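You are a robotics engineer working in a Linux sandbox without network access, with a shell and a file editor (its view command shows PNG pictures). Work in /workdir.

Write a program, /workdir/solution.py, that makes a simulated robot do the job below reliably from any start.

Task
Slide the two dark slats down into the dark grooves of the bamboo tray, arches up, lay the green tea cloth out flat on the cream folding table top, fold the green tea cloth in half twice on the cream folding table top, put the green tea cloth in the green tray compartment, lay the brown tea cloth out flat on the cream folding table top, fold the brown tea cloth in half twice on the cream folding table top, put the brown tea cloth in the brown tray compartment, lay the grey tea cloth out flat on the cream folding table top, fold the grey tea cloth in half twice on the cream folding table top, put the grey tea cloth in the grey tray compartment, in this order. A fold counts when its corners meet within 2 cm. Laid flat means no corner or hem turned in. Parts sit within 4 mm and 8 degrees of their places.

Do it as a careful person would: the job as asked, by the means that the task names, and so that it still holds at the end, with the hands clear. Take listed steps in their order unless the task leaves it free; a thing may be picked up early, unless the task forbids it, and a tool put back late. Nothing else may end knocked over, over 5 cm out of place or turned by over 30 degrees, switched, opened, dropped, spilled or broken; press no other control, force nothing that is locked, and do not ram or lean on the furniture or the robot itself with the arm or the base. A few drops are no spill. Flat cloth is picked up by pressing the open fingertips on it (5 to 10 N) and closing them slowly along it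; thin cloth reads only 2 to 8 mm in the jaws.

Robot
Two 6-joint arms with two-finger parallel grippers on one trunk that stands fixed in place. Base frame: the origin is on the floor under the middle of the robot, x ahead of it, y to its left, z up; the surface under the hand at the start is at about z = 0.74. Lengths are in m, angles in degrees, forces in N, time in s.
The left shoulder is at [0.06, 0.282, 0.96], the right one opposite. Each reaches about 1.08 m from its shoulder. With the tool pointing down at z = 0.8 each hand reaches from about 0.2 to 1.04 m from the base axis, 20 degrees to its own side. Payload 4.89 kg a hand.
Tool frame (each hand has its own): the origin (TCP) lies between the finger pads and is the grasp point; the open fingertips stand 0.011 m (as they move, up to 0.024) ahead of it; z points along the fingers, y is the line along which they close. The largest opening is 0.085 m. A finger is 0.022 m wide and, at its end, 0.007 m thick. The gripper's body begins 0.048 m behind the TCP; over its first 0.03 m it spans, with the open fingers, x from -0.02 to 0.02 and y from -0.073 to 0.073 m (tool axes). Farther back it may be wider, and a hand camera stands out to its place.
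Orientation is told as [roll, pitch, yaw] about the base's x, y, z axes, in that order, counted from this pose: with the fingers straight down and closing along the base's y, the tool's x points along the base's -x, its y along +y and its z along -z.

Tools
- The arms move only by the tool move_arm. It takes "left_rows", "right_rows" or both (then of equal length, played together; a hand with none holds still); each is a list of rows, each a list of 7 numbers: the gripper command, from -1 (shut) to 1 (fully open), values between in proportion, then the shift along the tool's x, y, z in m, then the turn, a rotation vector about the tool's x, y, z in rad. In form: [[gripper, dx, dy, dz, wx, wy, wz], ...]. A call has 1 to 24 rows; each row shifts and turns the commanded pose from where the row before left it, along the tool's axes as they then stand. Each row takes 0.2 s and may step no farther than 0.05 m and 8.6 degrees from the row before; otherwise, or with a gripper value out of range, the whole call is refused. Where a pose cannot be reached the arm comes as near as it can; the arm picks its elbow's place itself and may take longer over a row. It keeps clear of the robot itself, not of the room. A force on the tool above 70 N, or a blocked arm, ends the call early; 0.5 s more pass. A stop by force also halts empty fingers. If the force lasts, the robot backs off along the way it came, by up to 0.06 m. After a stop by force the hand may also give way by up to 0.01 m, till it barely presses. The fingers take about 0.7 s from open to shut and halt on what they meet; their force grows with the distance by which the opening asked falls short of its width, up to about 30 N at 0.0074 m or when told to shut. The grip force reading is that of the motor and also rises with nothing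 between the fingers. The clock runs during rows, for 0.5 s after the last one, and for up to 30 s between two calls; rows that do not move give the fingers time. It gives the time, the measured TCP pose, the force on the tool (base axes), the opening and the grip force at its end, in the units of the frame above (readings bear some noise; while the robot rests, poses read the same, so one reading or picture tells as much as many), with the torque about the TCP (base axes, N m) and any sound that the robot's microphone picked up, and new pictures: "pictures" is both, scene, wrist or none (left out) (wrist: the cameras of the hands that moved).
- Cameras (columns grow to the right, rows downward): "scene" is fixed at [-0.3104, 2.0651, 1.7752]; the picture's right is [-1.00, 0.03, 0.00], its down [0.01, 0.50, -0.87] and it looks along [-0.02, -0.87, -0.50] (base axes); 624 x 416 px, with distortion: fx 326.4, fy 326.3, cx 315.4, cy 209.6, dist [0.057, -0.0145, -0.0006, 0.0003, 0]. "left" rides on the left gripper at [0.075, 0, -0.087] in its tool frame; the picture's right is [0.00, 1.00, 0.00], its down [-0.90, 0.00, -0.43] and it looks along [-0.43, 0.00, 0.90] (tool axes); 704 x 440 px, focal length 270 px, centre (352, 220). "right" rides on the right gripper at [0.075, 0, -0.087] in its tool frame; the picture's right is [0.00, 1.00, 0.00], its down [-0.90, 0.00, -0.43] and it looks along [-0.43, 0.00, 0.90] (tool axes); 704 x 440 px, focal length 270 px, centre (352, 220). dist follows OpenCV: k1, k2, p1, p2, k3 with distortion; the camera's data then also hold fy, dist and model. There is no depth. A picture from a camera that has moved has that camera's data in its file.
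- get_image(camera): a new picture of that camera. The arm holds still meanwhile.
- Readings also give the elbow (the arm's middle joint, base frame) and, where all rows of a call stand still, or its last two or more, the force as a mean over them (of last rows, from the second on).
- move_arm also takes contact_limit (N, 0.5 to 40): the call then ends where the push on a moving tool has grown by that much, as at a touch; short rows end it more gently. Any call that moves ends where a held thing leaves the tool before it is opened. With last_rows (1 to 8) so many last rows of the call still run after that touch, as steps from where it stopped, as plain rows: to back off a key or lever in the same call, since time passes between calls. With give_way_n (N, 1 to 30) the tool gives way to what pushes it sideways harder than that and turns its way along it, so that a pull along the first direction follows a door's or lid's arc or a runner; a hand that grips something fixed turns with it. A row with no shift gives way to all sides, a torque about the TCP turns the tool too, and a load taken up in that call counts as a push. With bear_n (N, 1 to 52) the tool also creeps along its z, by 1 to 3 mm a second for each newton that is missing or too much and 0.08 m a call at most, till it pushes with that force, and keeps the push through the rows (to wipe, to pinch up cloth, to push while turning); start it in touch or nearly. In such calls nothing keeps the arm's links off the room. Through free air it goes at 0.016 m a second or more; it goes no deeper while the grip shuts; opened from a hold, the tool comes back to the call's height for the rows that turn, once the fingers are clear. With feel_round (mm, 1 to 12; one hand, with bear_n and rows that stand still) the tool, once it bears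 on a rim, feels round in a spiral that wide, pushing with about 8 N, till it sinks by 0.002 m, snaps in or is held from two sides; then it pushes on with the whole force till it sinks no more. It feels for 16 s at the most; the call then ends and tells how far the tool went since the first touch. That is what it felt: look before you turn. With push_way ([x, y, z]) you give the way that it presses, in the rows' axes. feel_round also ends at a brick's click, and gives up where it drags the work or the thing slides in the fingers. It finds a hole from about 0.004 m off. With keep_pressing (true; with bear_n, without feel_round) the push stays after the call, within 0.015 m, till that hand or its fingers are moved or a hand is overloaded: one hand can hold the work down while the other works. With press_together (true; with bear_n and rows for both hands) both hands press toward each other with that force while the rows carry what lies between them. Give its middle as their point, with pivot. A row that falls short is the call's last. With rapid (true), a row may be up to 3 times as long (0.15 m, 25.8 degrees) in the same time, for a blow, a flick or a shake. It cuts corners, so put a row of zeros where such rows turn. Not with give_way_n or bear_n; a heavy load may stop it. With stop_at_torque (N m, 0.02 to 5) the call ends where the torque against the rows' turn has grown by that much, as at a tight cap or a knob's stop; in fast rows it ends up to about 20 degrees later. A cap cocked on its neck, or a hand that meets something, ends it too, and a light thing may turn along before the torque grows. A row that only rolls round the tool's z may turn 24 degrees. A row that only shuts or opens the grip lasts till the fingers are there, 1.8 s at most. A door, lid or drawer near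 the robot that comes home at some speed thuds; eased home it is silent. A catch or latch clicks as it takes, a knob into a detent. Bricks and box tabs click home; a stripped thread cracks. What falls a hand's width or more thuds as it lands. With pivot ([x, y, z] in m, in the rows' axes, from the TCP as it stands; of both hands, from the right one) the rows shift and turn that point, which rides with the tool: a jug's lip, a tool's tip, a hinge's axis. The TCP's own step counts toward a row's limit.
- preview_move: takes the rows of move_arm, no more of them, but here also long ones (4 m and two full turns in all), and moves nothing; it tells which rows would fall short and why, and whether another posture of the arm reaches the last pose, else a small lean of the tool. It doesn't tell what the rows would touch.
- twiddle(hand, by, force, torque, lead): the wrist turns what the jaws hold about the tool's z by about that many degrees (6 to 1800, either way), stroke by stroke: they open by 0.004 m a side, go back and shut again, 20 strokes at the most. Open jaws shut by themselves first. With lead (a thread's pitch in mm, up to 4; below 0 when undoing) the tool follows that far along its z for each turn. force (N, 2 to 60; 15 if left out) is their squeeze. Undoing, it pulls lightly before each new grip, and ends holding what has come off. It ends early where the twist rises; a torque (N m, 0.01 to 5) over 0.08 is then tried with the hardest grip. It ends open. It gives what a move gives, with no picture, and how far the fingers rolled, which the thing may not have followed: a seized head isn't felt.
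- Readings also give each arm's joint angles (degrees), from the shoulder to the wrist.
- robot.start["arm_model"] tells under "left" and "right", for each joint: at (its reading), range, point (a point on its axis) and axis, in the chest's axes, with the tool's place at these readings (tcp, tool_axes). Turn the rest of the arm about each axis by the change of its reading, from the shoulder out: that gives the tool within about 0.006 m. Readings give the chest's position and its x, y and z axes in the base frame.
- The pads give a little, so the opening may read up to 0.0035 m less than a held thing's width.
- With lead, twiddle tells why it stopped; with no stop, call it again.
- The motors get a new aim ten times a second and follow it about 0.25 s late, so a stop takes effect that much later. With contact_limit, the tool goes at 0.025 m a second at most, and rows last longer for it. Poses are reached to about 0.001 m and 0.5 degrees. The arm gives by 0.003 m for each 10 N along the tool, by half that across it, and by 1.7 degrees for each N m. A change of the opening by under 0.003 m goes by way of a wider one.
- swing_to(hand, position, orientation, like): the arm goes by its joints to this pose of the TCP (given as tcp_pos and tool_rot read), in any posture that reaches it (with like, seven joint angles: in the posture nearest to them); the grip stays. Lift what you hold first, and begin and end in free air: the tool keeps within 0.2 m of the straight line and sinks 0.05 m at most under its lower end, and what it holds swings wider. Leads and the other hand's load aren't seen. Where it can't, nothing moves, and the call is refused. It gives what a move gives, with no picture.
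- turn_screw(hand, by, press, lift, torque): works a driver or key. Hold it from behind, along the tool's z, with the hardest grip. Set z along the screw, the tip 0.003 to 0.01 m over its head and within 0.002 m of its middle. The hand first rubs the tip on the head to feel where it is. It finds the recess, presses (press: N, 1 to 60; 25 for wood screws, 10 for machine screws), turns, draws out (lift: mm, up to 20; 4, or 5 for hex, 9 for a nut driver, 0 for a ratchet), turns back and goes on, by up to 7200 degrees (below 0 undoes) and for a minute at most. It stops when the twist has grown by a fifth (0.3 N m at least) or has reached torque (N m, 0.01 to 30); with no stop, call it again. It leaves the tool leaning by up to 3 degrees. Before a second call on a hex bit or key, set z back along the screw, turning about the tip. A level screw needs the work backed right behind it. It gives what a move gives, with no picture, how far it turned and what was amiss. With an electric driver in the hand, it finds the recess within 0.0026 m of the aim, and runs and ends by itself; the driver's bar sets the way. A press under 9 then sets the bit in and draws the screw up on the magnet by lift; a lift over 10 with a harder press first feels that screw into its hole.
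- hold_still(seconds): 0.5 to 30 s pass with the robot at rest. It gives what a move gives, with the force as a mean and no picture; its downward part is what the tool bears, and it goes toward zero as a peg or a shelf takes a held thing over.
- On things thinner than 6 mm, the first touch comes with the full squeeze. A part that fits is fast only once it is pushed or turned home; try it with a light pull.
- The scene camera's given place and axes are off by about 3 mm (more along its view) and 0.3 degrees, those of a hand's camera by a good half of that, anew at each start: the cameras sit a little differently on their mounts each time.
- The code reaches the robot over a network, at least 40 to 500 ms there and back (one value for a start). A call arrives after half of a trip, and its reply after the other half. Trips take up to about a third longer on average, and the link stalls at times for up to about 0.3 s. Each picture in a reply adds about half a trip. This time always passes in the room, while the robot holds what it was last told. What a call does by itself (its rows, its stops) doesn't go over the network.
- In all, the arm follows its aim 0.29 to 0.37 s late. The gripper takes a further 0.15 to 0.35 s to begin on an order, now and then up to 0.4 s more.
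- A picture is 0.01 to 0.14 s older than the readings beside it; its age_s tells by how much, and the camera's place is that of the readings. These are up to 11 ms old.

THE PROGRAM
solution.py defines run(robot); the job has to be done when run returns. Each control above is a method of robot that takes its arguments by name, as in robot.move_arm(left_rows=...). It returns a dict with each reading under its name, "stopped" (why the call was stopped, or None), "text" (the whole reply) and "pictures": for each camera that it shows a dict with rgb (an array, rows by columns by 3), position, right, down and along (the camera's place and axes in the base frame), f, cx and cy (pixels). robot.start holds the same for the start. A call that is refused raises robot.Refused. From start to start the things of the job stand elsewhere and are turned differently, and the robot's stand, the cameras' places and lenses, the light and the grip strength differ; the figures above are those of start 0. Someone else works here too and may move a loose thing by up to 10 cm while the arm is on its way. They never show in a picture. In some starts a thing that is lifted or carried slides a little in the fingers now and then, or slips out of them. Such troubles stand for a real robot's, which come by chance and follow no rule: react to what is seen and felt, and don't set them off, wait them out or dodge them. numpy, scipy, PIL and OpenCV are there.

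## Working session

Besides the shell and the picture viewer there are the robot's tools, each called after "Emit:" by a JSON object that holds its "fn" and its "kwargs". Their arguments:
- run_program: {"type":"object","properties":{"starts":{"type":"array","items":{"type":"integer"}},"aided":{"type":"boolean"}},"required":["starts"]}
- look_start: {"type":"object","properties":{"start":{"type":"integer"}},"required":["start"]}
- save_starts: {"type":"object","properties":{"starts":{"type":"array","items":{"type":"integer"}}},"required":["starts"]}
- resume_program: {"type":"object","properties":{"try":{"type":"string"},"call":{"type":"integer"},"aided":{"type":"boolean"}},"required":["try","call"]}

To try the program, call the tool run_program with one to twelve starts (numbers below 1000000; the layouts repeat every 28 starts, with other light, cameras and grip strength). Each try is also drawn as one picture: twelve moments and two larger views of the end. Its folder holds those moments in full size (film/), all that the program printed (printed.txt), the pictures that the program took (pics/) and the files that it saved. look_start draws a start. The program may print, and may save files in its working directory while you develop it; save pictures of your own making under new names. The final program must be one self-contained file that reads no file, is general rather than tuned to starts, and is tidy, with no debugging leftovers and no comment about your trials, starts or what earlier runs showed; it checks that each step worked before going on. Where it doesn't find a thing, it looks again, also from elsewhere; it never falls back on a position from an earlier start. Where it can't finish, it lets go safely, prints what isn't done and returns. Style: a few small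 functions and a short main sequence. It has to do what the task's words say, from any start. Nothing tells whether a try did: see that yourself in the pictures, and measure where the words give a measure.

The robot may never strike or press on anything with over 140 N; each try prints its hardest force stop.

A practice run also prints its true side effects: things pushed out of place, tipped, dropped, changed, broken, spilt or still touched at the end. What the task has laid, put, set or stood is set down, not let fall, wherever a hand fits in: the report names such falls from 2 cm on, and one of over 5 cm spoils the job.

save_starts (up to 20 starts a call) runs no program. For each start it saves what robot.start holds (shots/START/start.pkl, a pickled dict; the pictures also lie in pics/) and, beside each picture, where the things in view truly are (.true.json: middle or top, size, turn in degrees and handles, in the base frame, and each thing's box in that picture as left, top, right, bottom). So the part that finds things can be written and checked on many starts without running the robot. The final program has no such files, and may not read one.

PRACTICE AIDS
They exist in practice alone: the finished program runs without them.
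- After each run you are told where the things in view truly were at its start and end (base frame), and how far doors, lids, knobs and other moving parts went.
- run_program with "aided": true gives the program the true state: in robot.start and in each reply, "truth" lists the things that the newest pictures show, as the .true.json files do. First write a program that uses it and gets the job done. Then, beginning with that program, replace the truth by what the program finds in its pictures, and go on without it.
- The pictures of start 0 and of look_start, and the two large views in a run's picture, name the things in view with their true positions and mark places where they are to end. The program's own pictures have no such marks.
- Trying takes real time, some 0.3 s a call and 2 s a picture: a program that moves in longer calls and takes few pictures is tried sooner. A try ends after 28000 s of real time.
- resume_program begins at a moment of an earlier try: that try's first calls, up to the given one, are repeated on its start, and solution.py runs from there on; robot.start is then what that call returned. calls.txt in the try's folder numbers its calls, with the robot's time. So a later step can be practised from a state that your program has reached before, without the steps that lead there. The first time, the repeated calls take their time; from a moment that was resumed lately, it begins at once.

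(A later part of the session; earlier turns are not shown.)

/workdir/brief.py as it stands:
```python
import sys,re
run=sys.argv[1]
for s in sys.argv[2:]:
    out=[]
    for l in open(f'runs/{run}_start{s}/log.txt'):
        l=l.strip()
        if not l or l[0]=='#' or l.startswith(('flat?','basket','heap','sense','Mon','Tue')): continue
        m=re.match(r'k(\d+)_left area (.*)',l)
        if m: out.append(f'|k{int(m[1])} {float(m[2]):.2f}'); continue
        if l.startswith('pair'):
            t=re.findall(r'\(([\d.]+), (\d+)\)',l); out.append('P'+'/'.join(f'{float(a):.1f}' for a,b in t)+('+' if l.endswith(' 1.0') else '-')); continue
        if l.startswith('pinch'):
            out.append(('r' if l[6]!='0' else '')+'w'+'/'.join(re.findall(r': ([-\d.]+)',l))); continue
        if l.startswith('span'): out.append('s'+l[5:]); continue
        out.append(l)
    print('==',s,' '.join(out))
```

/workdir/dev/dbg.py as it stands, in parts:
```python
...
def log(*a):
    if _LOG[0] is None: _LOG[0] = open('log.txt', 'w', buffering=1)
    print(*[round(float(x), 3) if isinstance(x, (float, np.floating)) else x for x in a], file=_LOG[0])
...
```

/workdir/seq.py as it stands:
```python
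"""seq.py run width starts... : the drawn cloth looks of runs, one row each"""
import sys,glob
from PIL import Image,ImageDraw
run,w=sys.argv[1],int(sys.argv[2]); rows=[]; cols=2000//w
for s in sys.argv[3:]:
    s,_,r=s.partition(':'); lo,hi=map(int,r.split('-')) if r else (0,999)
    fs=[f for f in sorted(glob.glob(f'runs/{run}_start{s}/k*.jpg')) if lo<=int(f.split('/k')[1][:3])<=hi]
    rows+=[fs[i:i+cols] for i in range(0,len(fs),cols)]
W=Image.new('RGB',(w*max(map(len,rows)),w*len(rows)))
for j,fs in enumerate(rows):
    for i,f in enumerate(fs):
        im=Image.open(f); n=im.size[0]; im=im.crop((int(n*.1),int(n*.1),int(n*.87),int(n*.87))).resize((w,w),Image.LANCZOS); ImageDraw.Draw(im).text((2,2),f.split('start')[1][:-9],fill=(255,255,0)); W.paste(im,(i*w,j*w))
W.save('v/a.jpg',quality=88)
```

```bash
cd /workdir; python3 seq.py 014 180 0 3 5 7 8 10; python3 brief.py 014 0 3 5 7 8 10 11 13 14 18 21 26 | sed 's/ worth [0-9.]*//g; s/Mon Dec.\{17\}//; s/room [^]]*]//g' | cut -c1-800
```

```text
== 0 FACE 0 STYLE 2  k001_left basket [-0.309 -0.018] 42.698 [0.156 0.52 ] k002_left basket [-0.284  0.065] 45.0 [0.155 0.52 ] k003_left basket [-0.284  0.065] 45.0 [0.155 0.52 ] k004_right fetch green 0.981 w2.3 k005_left basket [0.1   0.065] 44.243 [0.155 0.52 ] |k6 0.62 CONE P0.0/1.0- w3.1/2.7 s0.215 |k7 0.80 P1.0/1.0- w1.9/0.1 rw2.6 s0.184 |k8 0.95 pull |k9 0.97 P1.0/1.0- w1.5/2.2 s0.169 |k10 0.97 FLAT 186.8 w2.2/2.8 |k11 0.50 rect? [0.258 0.128] 41.961 0.916 HALF 209.0  w7.7/2.6 |k12 0.24 rect? [0.117 0.132] 39.719 0.918 QUARTER 231.8 w1.9 PLACED 258.7 k014_left basket [-0.287  0.186] 45.556 [0.156 0.24 ] k015_left basket [-0.287  0.185] 45.616 [0.156 0.24 ] k016_left basket [-0.287  0.185] 45.674 [0.156 0.24 ] k017_left basket [-0.287  0.184] 45.674 [0.156 0.241] END Trouble('the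 bas
== 3 FACE 180 STYLE 2  k001_left basket [-0.225 -0.07 ] 41.264 [0.157 0.526] k002_left basket [-0.3    0.071] 45.659 [0.156 0.527] k003_left basket [-0.3    0.071] 45.674 [0.156 0.527] k004_right fetch green 0.963 w1.9 k005_left basket [0.084 0.063] 45.0 [0.155 0.521] |k6 0.40 CONE P0.0/0.6+ w1.9/3.1 s0.137 |k7 0.64 P1.0/0.6- w2.9/3.2 s0.145 |k8 0.93 pull |k9 0.96 P1.0/1.0+ w2.9/0.6 rw2.7 s0.168 |k10 0.95 pull |k11 0.97 P0.8/1.0+ w2.5/2.3 s0.157 |k12 0.90 pull |k13 0.96 P1.0/1.0- w1.8/2.3 s0.158 |k14 0.96 FLAT 271.3 w3.0/2.0 |k15 0.49 rect? [0.257 0.129] 45.0 0.885 HALF 293.8  w3.0/2.8 |k16 0.27 rect? [0.147 0.134] 49.289 0.827 QUARTER 316.9 w4.0 PLACED 344.9 END Cap()
== 5 FACE 0 STYLE 0  k001_left basket [-0.234  0.052] 39.705 [0.154 0.514] k002_left basket [-0.299  0.063] 45.211 [0.153 0.514] k003_left basket [-0.299  0.063] 45.221 [0.153 0.514] k004_right fetch green 0.844 w1.6 k005_left basket [0.085 0.065] 44.569 [0.153 0.514] |k6 0.59 CONE P0.0/0.6+ w2.6/2.5 s0.183 |k7 0.87 pull |k8 0.90 P1.0/1.0- w1.6/2.4 s0.189 |k9 0.92 pull |k10 0.94 P1.0/1.0+ w1.6/2.2 s0.173 |k11 0.93 pull |k12 0.95 FLAT 187.1 w2.5/2.2 |k13 0.50 rect? [0.256 0.133] 40.539 0.882 HALF 207.3  w2.3/2.1 |k14 0.33 rect? [0.16  0.187] 32.811 0.656 QUARTER 228.4 w1.9 PLACED 253.2 k016_left basket [-0.297  0.158] 45.535 [0.152 0.311] k017_left basket [-0.297  0.159] 45.597 [0.152 0.311] k018_left basket [-0.297  0.158] 45.623 [0.152 0.312] k019_left basket [-0.297  0.159] 45.623 [0.152
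== 7 FACE 180 STYLE 0  k001_left basket [-0.237 -0.057] 29.358 [0.154 0.518] k002_left basket [-0.294  0.066] 45.0 [0.153 0.514] k003_left basket [-0.294  0.065] 45.0 [0.153 0.514] k004_right fetch green 0.977 w2.0 k005_left basket [0.092 0.067] 45.0 [0.153 0.515] |k6 0.50 CONE P0.0/0.6+ w2.9/5.9 s0.16 |k7 0.53 single right 0.502 w1.9 |k8 0.44 CONE P0.0/0.3+ w2.8/3.1 s0.133 |k9 0.64 single right 1.0 w1.6 |k10 0.39 P1.0/0.6+ w0.0/2.7 rw3.0 s0.19 |k11 0.49 P1.0/0.4- w2.5/2.2 s0.181 |k12 0.58 P0.9/1.0+ w2.4/1.8 s0.167 |k13 0.91 EASY FLAT 295.1 w2.5/2.1 |k14 0.47 rect? [0.255 0.123] 47.447 0.894 HALF 317.3  w3.0/2.3 |k15 0.24 rect? [0.123 0.139] 37.921 0.836 QUARTER 341.0 w10.0 PLACED 367.8 END Cap()
== 8 FACE 0 STYLE 2  k001_left basket [-0.24   0.028] 33.302 [0.154 0.516] k002_left basket [-0.291  0.064] 45.266 [0.153 0.515] k003_left basket [-0.291  0.064] 45.269 [0.154 0.515] k004_right fetch brown 1.0 w2.2 k005_left basket [0.098 0.067] 45.0 [0.153 0.514] |k6 0.63 CONE P0.0/1.0- w2.2/6.8 s0.208 |k7 0.81 P1.0/1.0- w1.9/2.0 s0.157 |k8 0.92 pull |k9 0.96 FLAT 144.6 w2.1/2.6 |k10 0.49 rect? [0.253 0.124] 39.806 0.943 HALF 167.1  w5.0/2.1 |k11 0.27 rect? [0.132 0.132] 34.902 0.926 QUARTER 190.3 w2.8 PLACED 217.9 k013_left basket [-0.288  0.068] 45.272 [0.154 0.518] k014_right fetch grey 0.76 w4.6 k015_left basket [0.094 0.065] 45.172 [0.154 0.516] |k16 0.40 CONE P0.0/0.6- w2.6/8.4 s0.204 |k17 0.62 P1.0/1.0+ w2.1/2.6 s0.158 |k18 0.87 END Cap()
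== 10 FACE 180 STYLE 2  k001_left basket [-0.222  0.024] 57.426 [0.155 0.518] k002_left basket [-0.296  0.063] 46.209 [0.154 0.517] k003_left basket [-0.297  0.064] 46.142 [0.154 0.517] k004_right fetch brown 1.0 w2.8 k005_left basket [0.087 0.065] 45.0 [0.154 0.515] |k6 0.45 CONE P0.0/0.6+ w2.5/4.2 s0.176 |k7 0.57 single right 1.0 w2.9 |k8 0.29 CONE P0.0/0.6- w2.8/4.1 s0.119 |k9 0.44 P1.0/0.9+ w2.6/2.0 s0.19 |k10 0.85 pull |k11 0.89 P1.0/1.0+ w2.6/2.8 s0.168 |k12 0.93 pull |k13 0.96 FLAT 249.9 w2.8/2.6 |k14 0.49 rect? [0.254 0.124] 47.595 0.94 HALF 272.6  w3.3/2.5 |k15 0.26 rect? [0.13  0.139] 46.45 0.87 QUARTER 296.6 w3.2 PLACED 323.3 k017_left basket [-0.297  0.067] 45.807 [0.155 0.52 ] k018_right fetch grey 0.77 w2.8 k019_left basket [0.09  0.066] 45.264 [0.155 0.518] END Cap()
== 11 FACE 0 STYLE 0  k001_left basket [-0.228  0.058] 34.509 [0.156 0.523] k002_left basket [-0.289  0.062] 45.269 [0.155 0.52 ] k003_left basket [-0.289  0.062] 45.286 [0.155 0.52 ] k004_right fetch brown 1.0 w0.0 rw0.2 rw2.2 k005_left basket [0.101 0.068] 44.806 [0.154 0.524] |k6 0.60 CONE P0.0/1.0- w2.4/2.6 s0.193 |k7 0.72 P1.0/1.0- w2.3/2.5 s0.143 |k8 0.85 pull |k9 0.88 P1.0/1.0- w2.6/1.2 rw0.0 rw2.0 s0.178 |k10 0.95 FLAT 206.6 w2.5/1.8 |k11 0.49 |k12 0.49 rect? [0.25 0.13] 33.69 0.906 HALF 230.4  w2.3/2.7 |k13 0.27 rect? [0.129 0.146] 32.681 0.851 QUARTER 252.1 w3.3 PLACED 278.8 k015_left basket [-0.286  0.064] 45.395 [0.155 0.521] k016_right fetch grey 0.689 w3.1 k017_left basket [0.1   0.062] 45.0 [0.154 0.52 ] END Cap()
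== 13 FACE 180 STYLE 0  k001_left basket [-0.219 -0.065] 37.875 [0.157 0.527] k002_left basket [-0.304  0.067] 45.0 [0.156 0.524] k003_left basket [-0.304  0.067] 45.135 [0.156 0.524] k004_right fetch brown 1.0 w1.9 k005_left basket [0.084 0.064] 45.0 [0.156 0.524] |k6 0.40 CONE P0.0/0.6- w2.6/9.7 s0.187 |k7 0.54 P1.0/1.0+ w1.8/2.3 s0.183 |k8 0.91 pull |k9 0.97 P1.0/1.0- w2.5/1.8 |k10 0.31 CONE P0.0/0.6+ w1.6/4.2 s0.133 |k11 0.45 single right 0.993 w1.9 |k12 0.29 CONE single right 0.372 w2.0 |k13 0.45 CONE P0.0/0.2+ w1.6/2.2 s0.174 |k14 0.78 single right 1.0 w2.9 |k15 0.50 single right 0.824 w2.5 |k16 0.33 END Cap()
== 14 FACE 0 STYLE 2  k001_left basket [-0.301  0.026] 48.945 [0.156 0.518] k002_left basket [-0.288  0.065] 45.616 [0.154 0.517] k003_left basket [-0.289  0.065] 45.63 [0.155 0.517] k004_right fetch grey 0.896 w6.8 k005_left basket [0.096 0.066] 45.0 [0.154 0.517] |k6 0.53 CONE P0.0/0.6- w1.9/1.5 s0.177 |k7 0.67 P1.0/1.0+ w1.9/2.0 s0.17 |k8 0.88 pull |k9 0.92 P1.0/1.0- w1.6/2.4 s0.168 |k10 0.93 pull |k11 0.97 P1.0/1.0- w2.0/2.8 s0.171 |k12 0.95 FLAT 210.3 w2.0/2.5 |k13 0.49 rect? [0.261 0.13 ] 39.447 0.87 HALF 233.6  w2.8/3.2 |k14 0.28 rect? [0.133 0.145] 38.66 0.873 QUARTER 255.2 w2.8 PLACED 282.1 k016_left basket [-0.285  0.064] 45.579 [0.154 0.518] k017_right fetch green 0.808 w2.4 k018_left basket [0.097 0.067] 45.0 [0.154 0.517] END Cap()
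== 18 FACE 180 STYLE 2  k001_left basket [-0.2    0.052] 48.39 [0.155 0.52 ] k002_left basket [-0.286  0.064] 45.654 [0.155 0.52 ] k003_left basket [-0.286  0.063] 45.644 [0.155 0.52 ] k004_right fetch grey 0.674 w7.8 k005_left basket [0.098 0.066] 45.187 [0.155 0.521] |k6 0.33 single right 1.0 w2.6 |k7 0.39 CONE P0.0/0.6+ w2.2/3.4 s0.2 |k8 0.49 P0.2/0.7- w2.8/3.4 s0.169 |k9 0.62 P1.0/1.0+ w2.2/2.3 s0.167 |k10 0.93 pull |k11 0.97 P1.0/1.0- w2.2/2.9 s0.173 |k12 0.92 pull |k13 0.98 FLAT 239.6 w2.0/2.9 |k14 0.50 |k15 0.47 rect? [0.254 0.124] 42.38 0.906 HALF 266.5  w2.6/2.3 |k16 0.29 rect? [0.15  0.139] 42.274 0.848 QUARTER 289.1 w3.6 PLACED 316.7 k018_left basket [-0.287  0.065] 45.595 [0.155 0.521] k019_right fetch green 0.932 w2.3 k020_left basket [0.099 0.065] 44.754 [0.155 0.521] END Cap
== 21 FACE 0 STYLE 0  k001_left basket [-0.216  0.059] 35.096 [0.155 0.518] k002_left basket [-0.292  0.063] 45.0 [0.155 0.517] k003_left basket [-0.292  0.064] 45.0 [0.154 0.517] k004_right fetch grey 0.813 w2.6 k005_left basket [0.094 0.07 ] 45.166 [0.154 0.522] |k6 0.38 CONE P0.0/0.6- w3.4/2.5 s0.17 |k7 0.51 single right 1.0 w2.6 |k8 0.38 CONE P0.0/0.6- w1.6/3.1 s0.233 |k9 0.52 single right 0.993 w2.7 |k10 0.27 CONE P0.0/0.6+ w3.3/2.1 s0.229 |k11 0.42 single right 0.464 w2.4 |k12 0.43 CONE P0.0/0.3- w3.0/4.1 s0.216 |k13 0.51 P0.6/1.0+ w1.7/3.3 s0.153 |k14 0.52 P0.8/0.8- w3.5/3.5 s0.152 |k15 0.51 END Cap()
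== 26 FACE 180 STYLE 0  k001_left basket [-0.245  0.028] 48.772 [0.154 0.514] k002_left basket [-0.298  0.067] 45.279 [0.153 0.514] k003_left basket [-0.298  0.067] 45.291 [0.153 0.514] k004_right fetch grey 0.636 w3.0 k005_left basket [0.088 0.068] 45.167 [0.153 0.515] |k6 0.27 CONE single right 0.946 w3.9 |k7 0.36 single right 0.928 w2.6 |k8 0.48 CONE P0.0/0.6- w1.7/2.2 s0.171 |k9 0.56 single right 1.0 w2.7 |k10 0.41 single right 0.875 w2.4 |k11 0.33 CONE P0.0/0.5- w2.7/3.9 s0.141 |k12 0.60 single right 0.961 w1.9 |k13 0.42 CONE P0.0/0.6+ w3.1/3.1 s0.178 |k14 0.53 single right 0.311 w1.9 |k15 0.34 P0.9/0.9- w2.9/2.6 s0.283 |k16 0.41 END Cap()
```

View /workdir/v/a.jpg

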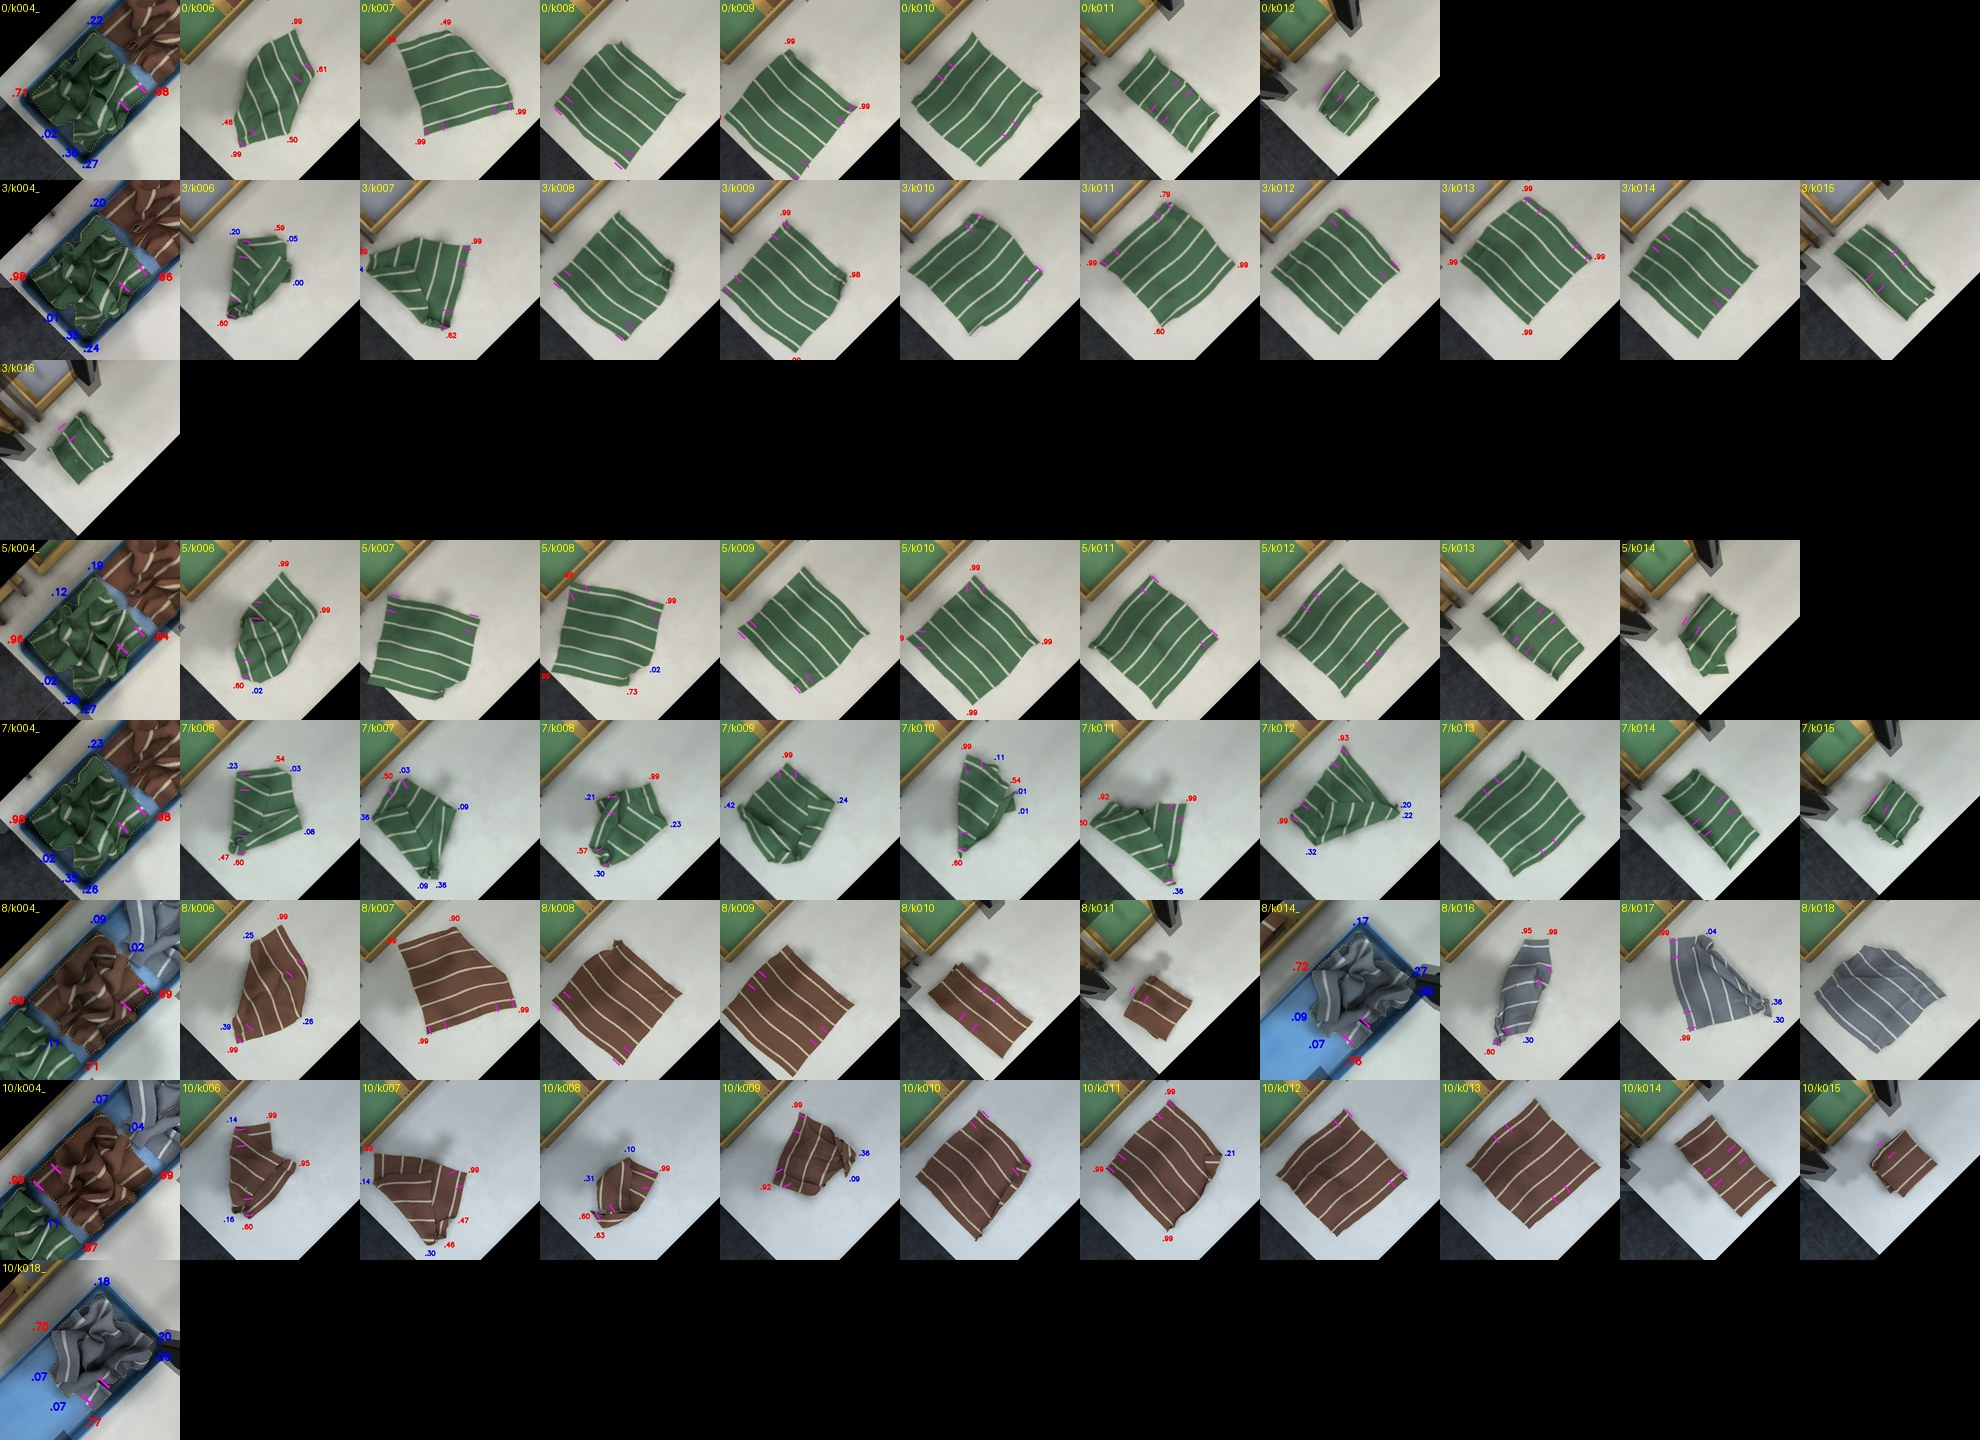

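```bash
cd /workdir; python3 seq.py 014 160 11 13 14 18 21 26
```

```text
(no output)
```

View /workdir/v/a.jpg

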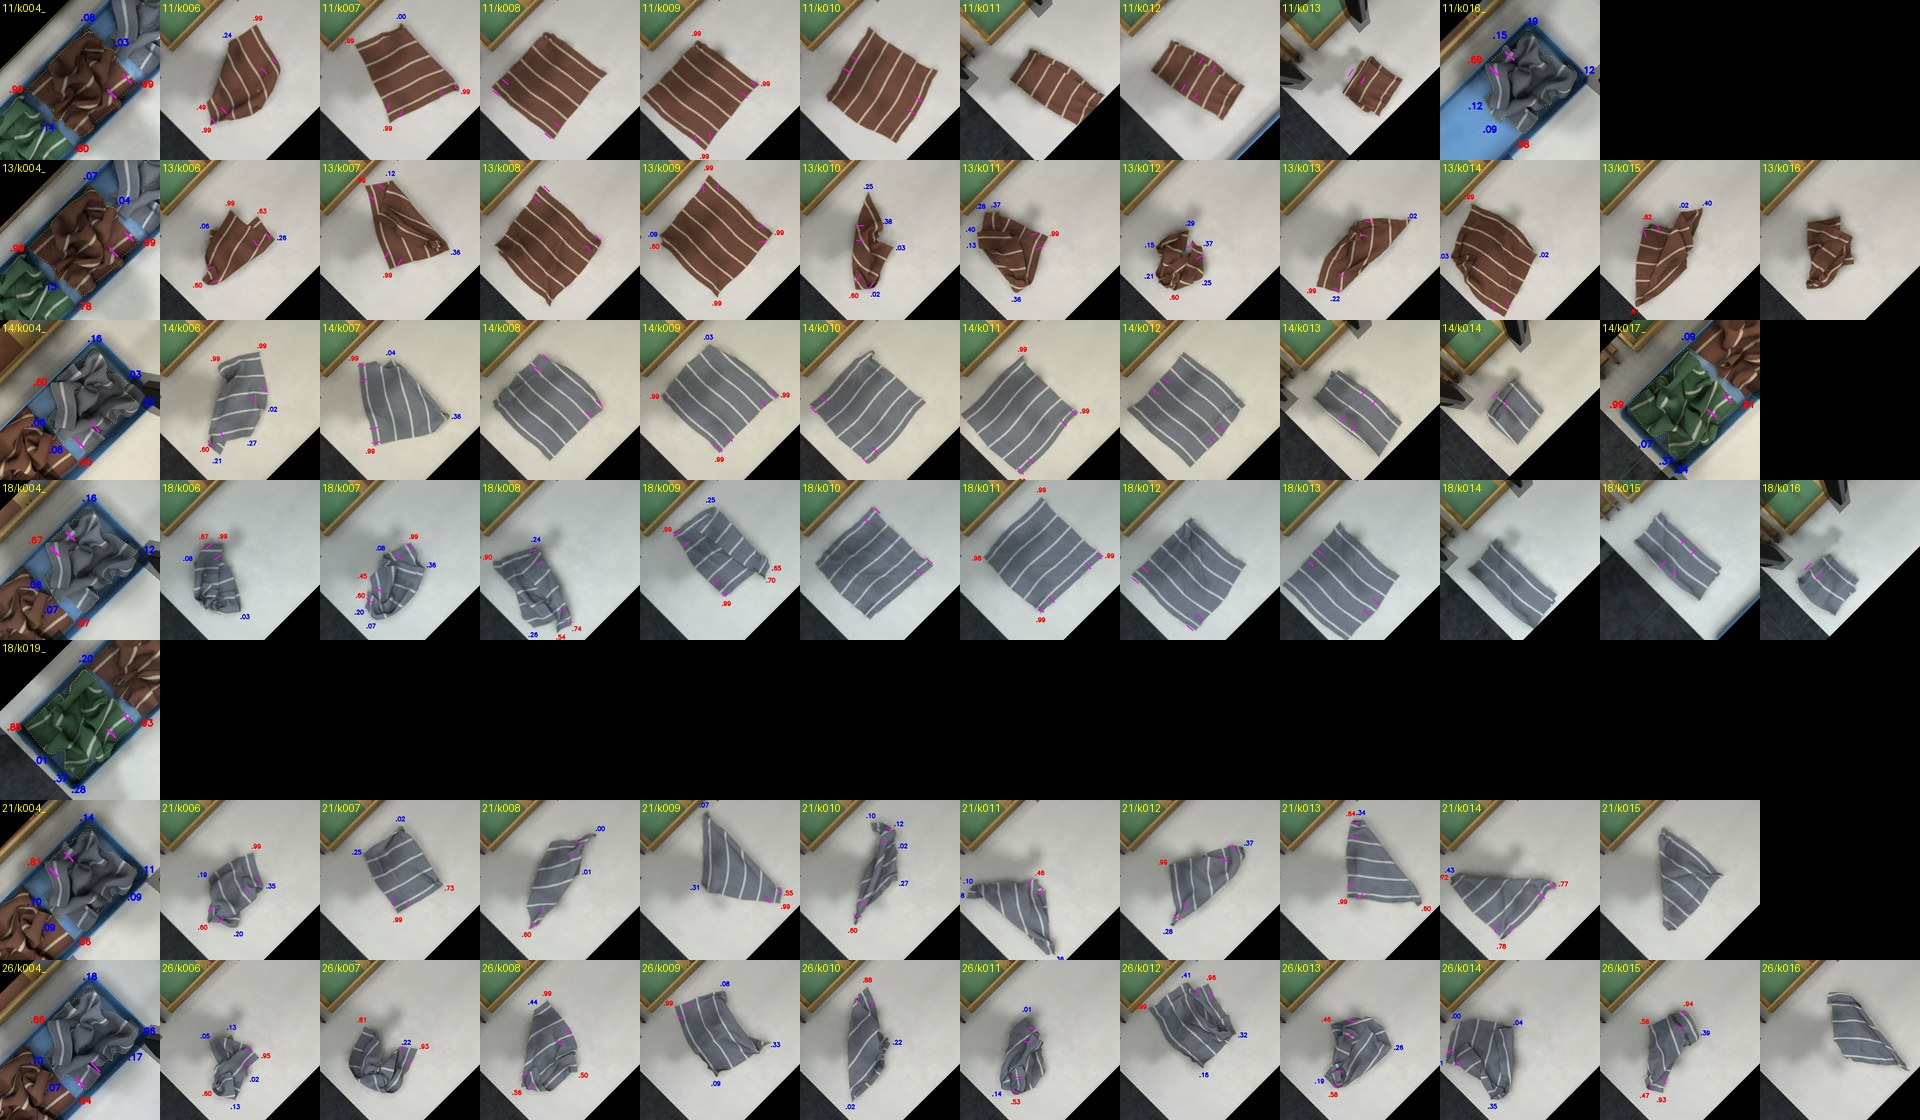

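```bash
cd /workdir; python3 zoom.py v/a.jpg 4 0.16 480 '014_start0/k01[0123]' '014_start3/k01[4567]' '014_start5/k01[2345]' '014_start8/k009' '014_start8/k01[012]'
```

```text
(no output)
```

View /workdir/v/a.jpg

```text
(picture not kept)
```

```bash
cd /workdir; python3 zoom.py v/a.jpg 6 0.15 330 '014_start7/k01[456]' '014_start10/k01[456]' '014_start11/k01[234]' '014_start14/k01[345]' '014_start18/k01[567]'; grep -A32 HALF runs/014_start8/log.txt | cut -c1-210
```

```text
HALF 167.1
room 0.019 [np.True_, np.True_]
  #79 t171 n8 3.5/3s R 0.692 0.108 h0.068 y130 l0 w34.9 L 0.641 0.169 h0.069 y-50 l18 w35.2
  #80 t172 n3 1.6/3s R 0.692 0.109 h0.005 y130 l0 w34.9 L 0.643 0.168 h0.006 y-50 l18 w35.2
  #81 t176 n14 3.7/21s R 0.692 0.109 h0.003 y130 l0 w6.1 F[-0.2  2.4  9.4] L 0.645 0.167 h0.005 y-50 l18 e[ 4 -1 -3] w4.4 F[ 0.9  0.8 11.1]
  #82 t178 n2 1.9/14s R 0.692 0.110 h0.022 y130 l0 e[ 0  1 -6] w5.0 L 0.645 0.167 h0.024 y-50 l18 e[ 0  0 -6] w2.1
pinch 0 {'right': 5.0, 'left': 2.1}
  #83 t180 n4 1.7/14s R 0.692 0.108 h0.130 y130 l0 w5.0 F[-1.4  2.8  0.5] L 0.641 0.168 h0.133 y-50 l18 w2.1 F[ 2.4 -2.9 -0.4]
  #86 t182 n2 2.2/11s R 0.738 0.145 h0.134 y130 l0 w5.0 F[-2.3  1.7 -0.1] L 0.686 0.206 h0.136 y-50 l18 w2.1 F[ 1.6 -2.8 -0.2]
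  #87 t185 n10 2.9/24s R 0.635 0.058 h0.006 y130 l0 w4.6 F[-1.1  3.1  2.5] L 0.582 0.118 h0.011 y-50 l18 w2.1 F[ 2.  -1.8  0. ]
  #88 t186 n4 1.7/12s R 0.635 0.058 h0.008 y130 l0 w34.7 L 0.582 0.119 h0.012 y-50 l18 w34.8
  #89 t188 n3 1.5/7s L 0.582 0.119 h0.112 y-50 l18 w35.0 R 0.634 0.055 h0.110 y130 l0 e[ 0 -5  0] w34.7
  #90 t190 n8 2.5/5s L 0.646 0.049 h0.158 y-135 l10 w85.1 R 0.559 -0.181 h0.130 y45 l0 w35.5
k011_left area 0.27
rect? [0.132 0.132] 34.902 0.926
QUARTER 190.3
  #92 t194 n7 3.3/4s L 0.735 0.352 h0.222 y-135 l0 w85.1
  #93 t196 n8 2.6/5s R 0.602 0.093 h0.070 y-55 l4 e[ 3 -2  0] w35.4
  #94 t198 n3 1.5/4s R 0.597 0.095 h0.008 y-55 l4 w35.4
  #95 t201 n14 3.7/25s R 0.599 0.096 h0.002 y-55 l5 e[-1  0 -5] w5.9 F[-0.1 -0.1  7.4]
  #96 t203 n2 1.9/19s R 0.597 0.096 h0.024 y-55 l4 e[-1  0 -3] w2.8
pinch 0 {'right': 2.8}
  #97 t205 n6 2.1/17s R 0.600 0.093 h0.193 y-55 l4 w2.8
  #99 t208 n7 2.8/18s R 0.706 -0.176 h0.199 y-45 l0 e[-1 -2  3] w2.8
  #100 t210 n2 1.3/10s R 0.705 -0.178 h0.131 y-45 l1 e[-2 -4  0] w2.8
  #101 t212 n9 2.7/20s R 0.621 -0.263 h0.016 y-45 l1 w2.8
  #102 t214 n4 1.7/9s R 0.621 -0.264 h0.017 y-45 l1 w22.3
  #103 t215 n3 1.5/6s R 0.620 -0.262 h0.111 y-45 l1 w22.3
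  #104 t218 n8 2.5/3s R 0.689 -0.195 h0.139 y45 l10 w85.1
PLACED 217.9
  #106 t221 n8 3.0/3s L 0.920 0.250 h0.110 y-45 l0 e[-2 -3  0] w19.8
  #107 t223 n5 1.9/2s L 0.923 0.256 h0.018 y-45 l0 w19.8
  #108 t224 n1 1.7/6s L 0.923 0.256 h0.017 y-45 l0 w2.9
```

View /workdir/v/a.jpg

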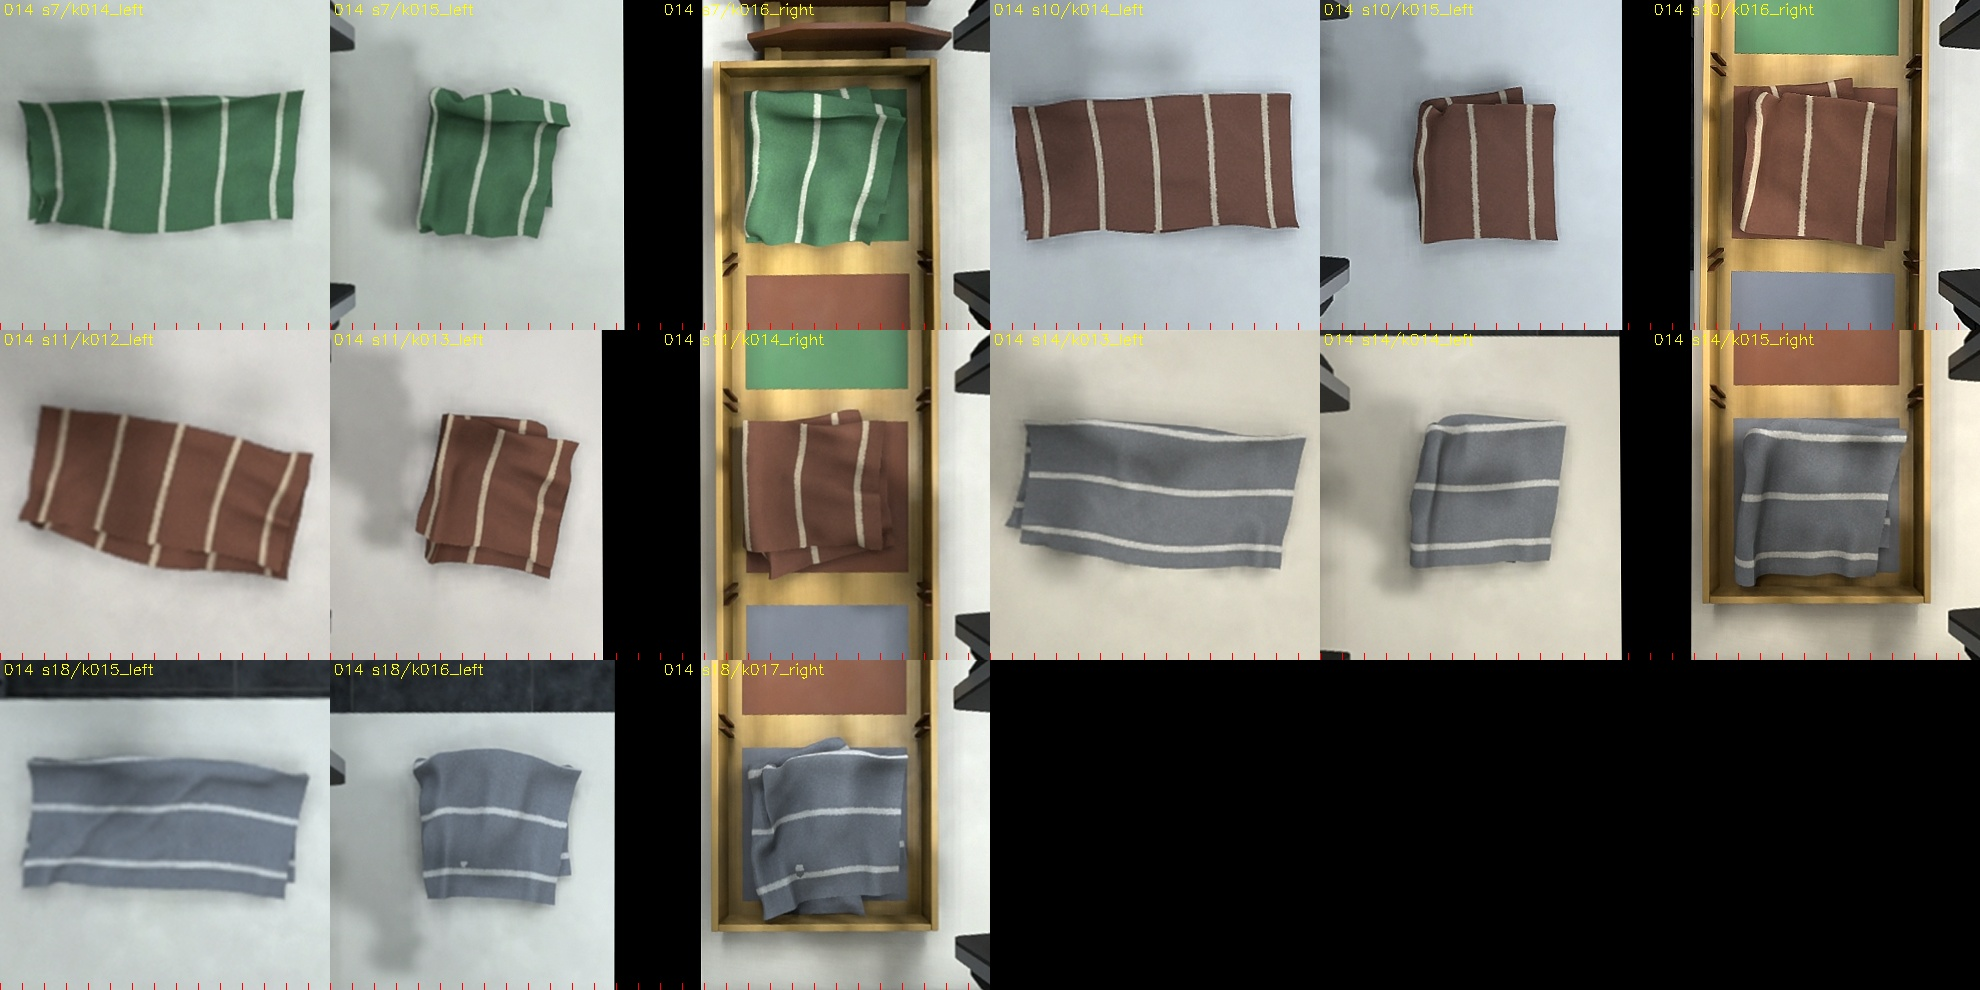

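```bash
cd /workdir; ls runs/014_start8/pics | tr '\n' ' '; grep -h TRIAL runs/013_start*/log.txt; python3 - <<'EOF'
import re,glob
from PIL import Image,ImageDraw
ims=[]
for s in (0,3,5,8,10,11,14,18):
    L=open(f'runs/014_start{s}/log.txt').read().split('\n'); i=[k for k,l in enumerate(L) if l.startswith('HALF')][0]
    n=[int(re.match(r'\s*#(\d+)',l)[1]) for l in L[i:i+9] if re.match(r'\s*#',l)][4]
    fs=sorted(f for f in glob.glob(f'runs/014_start{s}/pics/*.png')); 
    print(s,n,[f[-14:] for f in fs[-16:]])
    break
EOF
```

```text
000_left.json 000_left.png 000_right.json 000_right.png 000_scene.json 000_scene.png 003_left.json 003_left.png 014_left.json 014_left.png 016_left.json 016_left.png 019_right.json 019_right.png 036_left.json 036_left.png 043_left.json 043_left.png 059_left.json 059_left.png 069_left.json 069_left.png 070_right.json 070_right.png 078_left.json 078_left.png 085_left.json 085_left.png 092_left.json 092_left.png 093_right.json 093_right.png 101_left.json 101_left.png 108_left.json 108_left.png 109_right.json 109_right.png 116_left.json 116_left.png 124_right.json 124_right.png 132_right.json 132_right.png 141_left.json 141_left.png 144_right.json 144_right.png 159_left.json 159_left.png 164_left.json 164_left.png 178_left.json 178_left.png 192_left.json 192_left.png TRIAL k018_trial (0, 0.035, 10, 0.005) 2.1
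TRIAL k019_trial (0, 0.035, 4, 0.016) 4.9
TRIAL k020_trial (0, 0.035, 18, 0.016) 2.0
TRIAL k022_trial (20, 0.035, 13, 0.016) 4.0
TRIAL k023_trial (0, 0.035, 7, 0.016) 3.9
TRIAL k024_trial (0, 0.035, 11, 0.016) 2.6
TRIAL k015_trial (0, 0.035, 18, 0.016) 3.2
TRIAL k016_trial (20, 0.035, 13, 0.016) 2.1
TRIAL k017_trial (0, 0.035, 7, 0.016) 2.4
TRIAL k019_trial (0, 0.035, 11, 0.016) 2.9
TRIAL k020_trial (20, 0.035, 7, 0.016) 2.8
TRIAL k021_trial (0, 0.05, 10, 0.016) 3.6
TRIAL k016_trial (0, 0.035, 10, 0.005) 1.8
TRIAL k017_trial (0, 0.035, 4, 0.016) 2.8
TRIAL k018_trial (0, 0.035, 18, 0.016) 2.9
TRIAL k020_trial (20, 0.035, 13, 0.016) 9.2
TRIAL k021_trial (0, 0.035, 7, 0.016) 3.9
TRIAL k022_trial (0, 0.035, 11, 0.016) 4.8
0 101 ['s/090_left.png', 's/099_left.png', '/100_right.png', 's/107_left.png', 's/114_left.png', '/115_right.png', 's/122_left.png', 's/129_left.png', '/130_right.png', 's/137_left.png', '/145_right.png', '/153_right.png', 's/164_left.png', 's/169_left.png', 's/175_left.png', 's/180_left.png']
```

```bash
cd /workdir; python3 - <<'EOF'
import re,glob,numpy as np
from PIL import Image,ImageDraw
ims=[]
for s in (0,3,5,8,10,11,14,18):
    fs=sorted(glob.glob(f'runs/014_start{s}/pics/*.png')); N=lambda f:int(f.split('/')[-1][:3])
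    pairs=[(a,b) for a,b in zip(fs,fs[1:]) if N(b)==N(a)+1 and 'left' in a and 'right' in b]
    ims.append((s,pairs[-1],[f for f in fs if N(f)>N(pairs[-1][1]) and 'right' in f][0]))
W=Image.new('RGB',(2000,4*330))
for k,(s,(a,b),c) in enumerate(ims):
    for j,f in enumerate((a,b,c)):
        im=Image.open(f).convert('RGB').crop((180,100,524,440)).resize((333,330)); im=Image.fromarray(np.clip(np.array(im)*1.5,0,255).astype(np.uint8)); ImageDraw.Draw(im).text((2,2),f'{s} {f[-13:]}',fill=(255,0,0)); W.paste(im,((k%2*3+j)*333,k//2*330))
W.save('v/a.jpg',quality=90)
EOF
```

```text
(no output)
```

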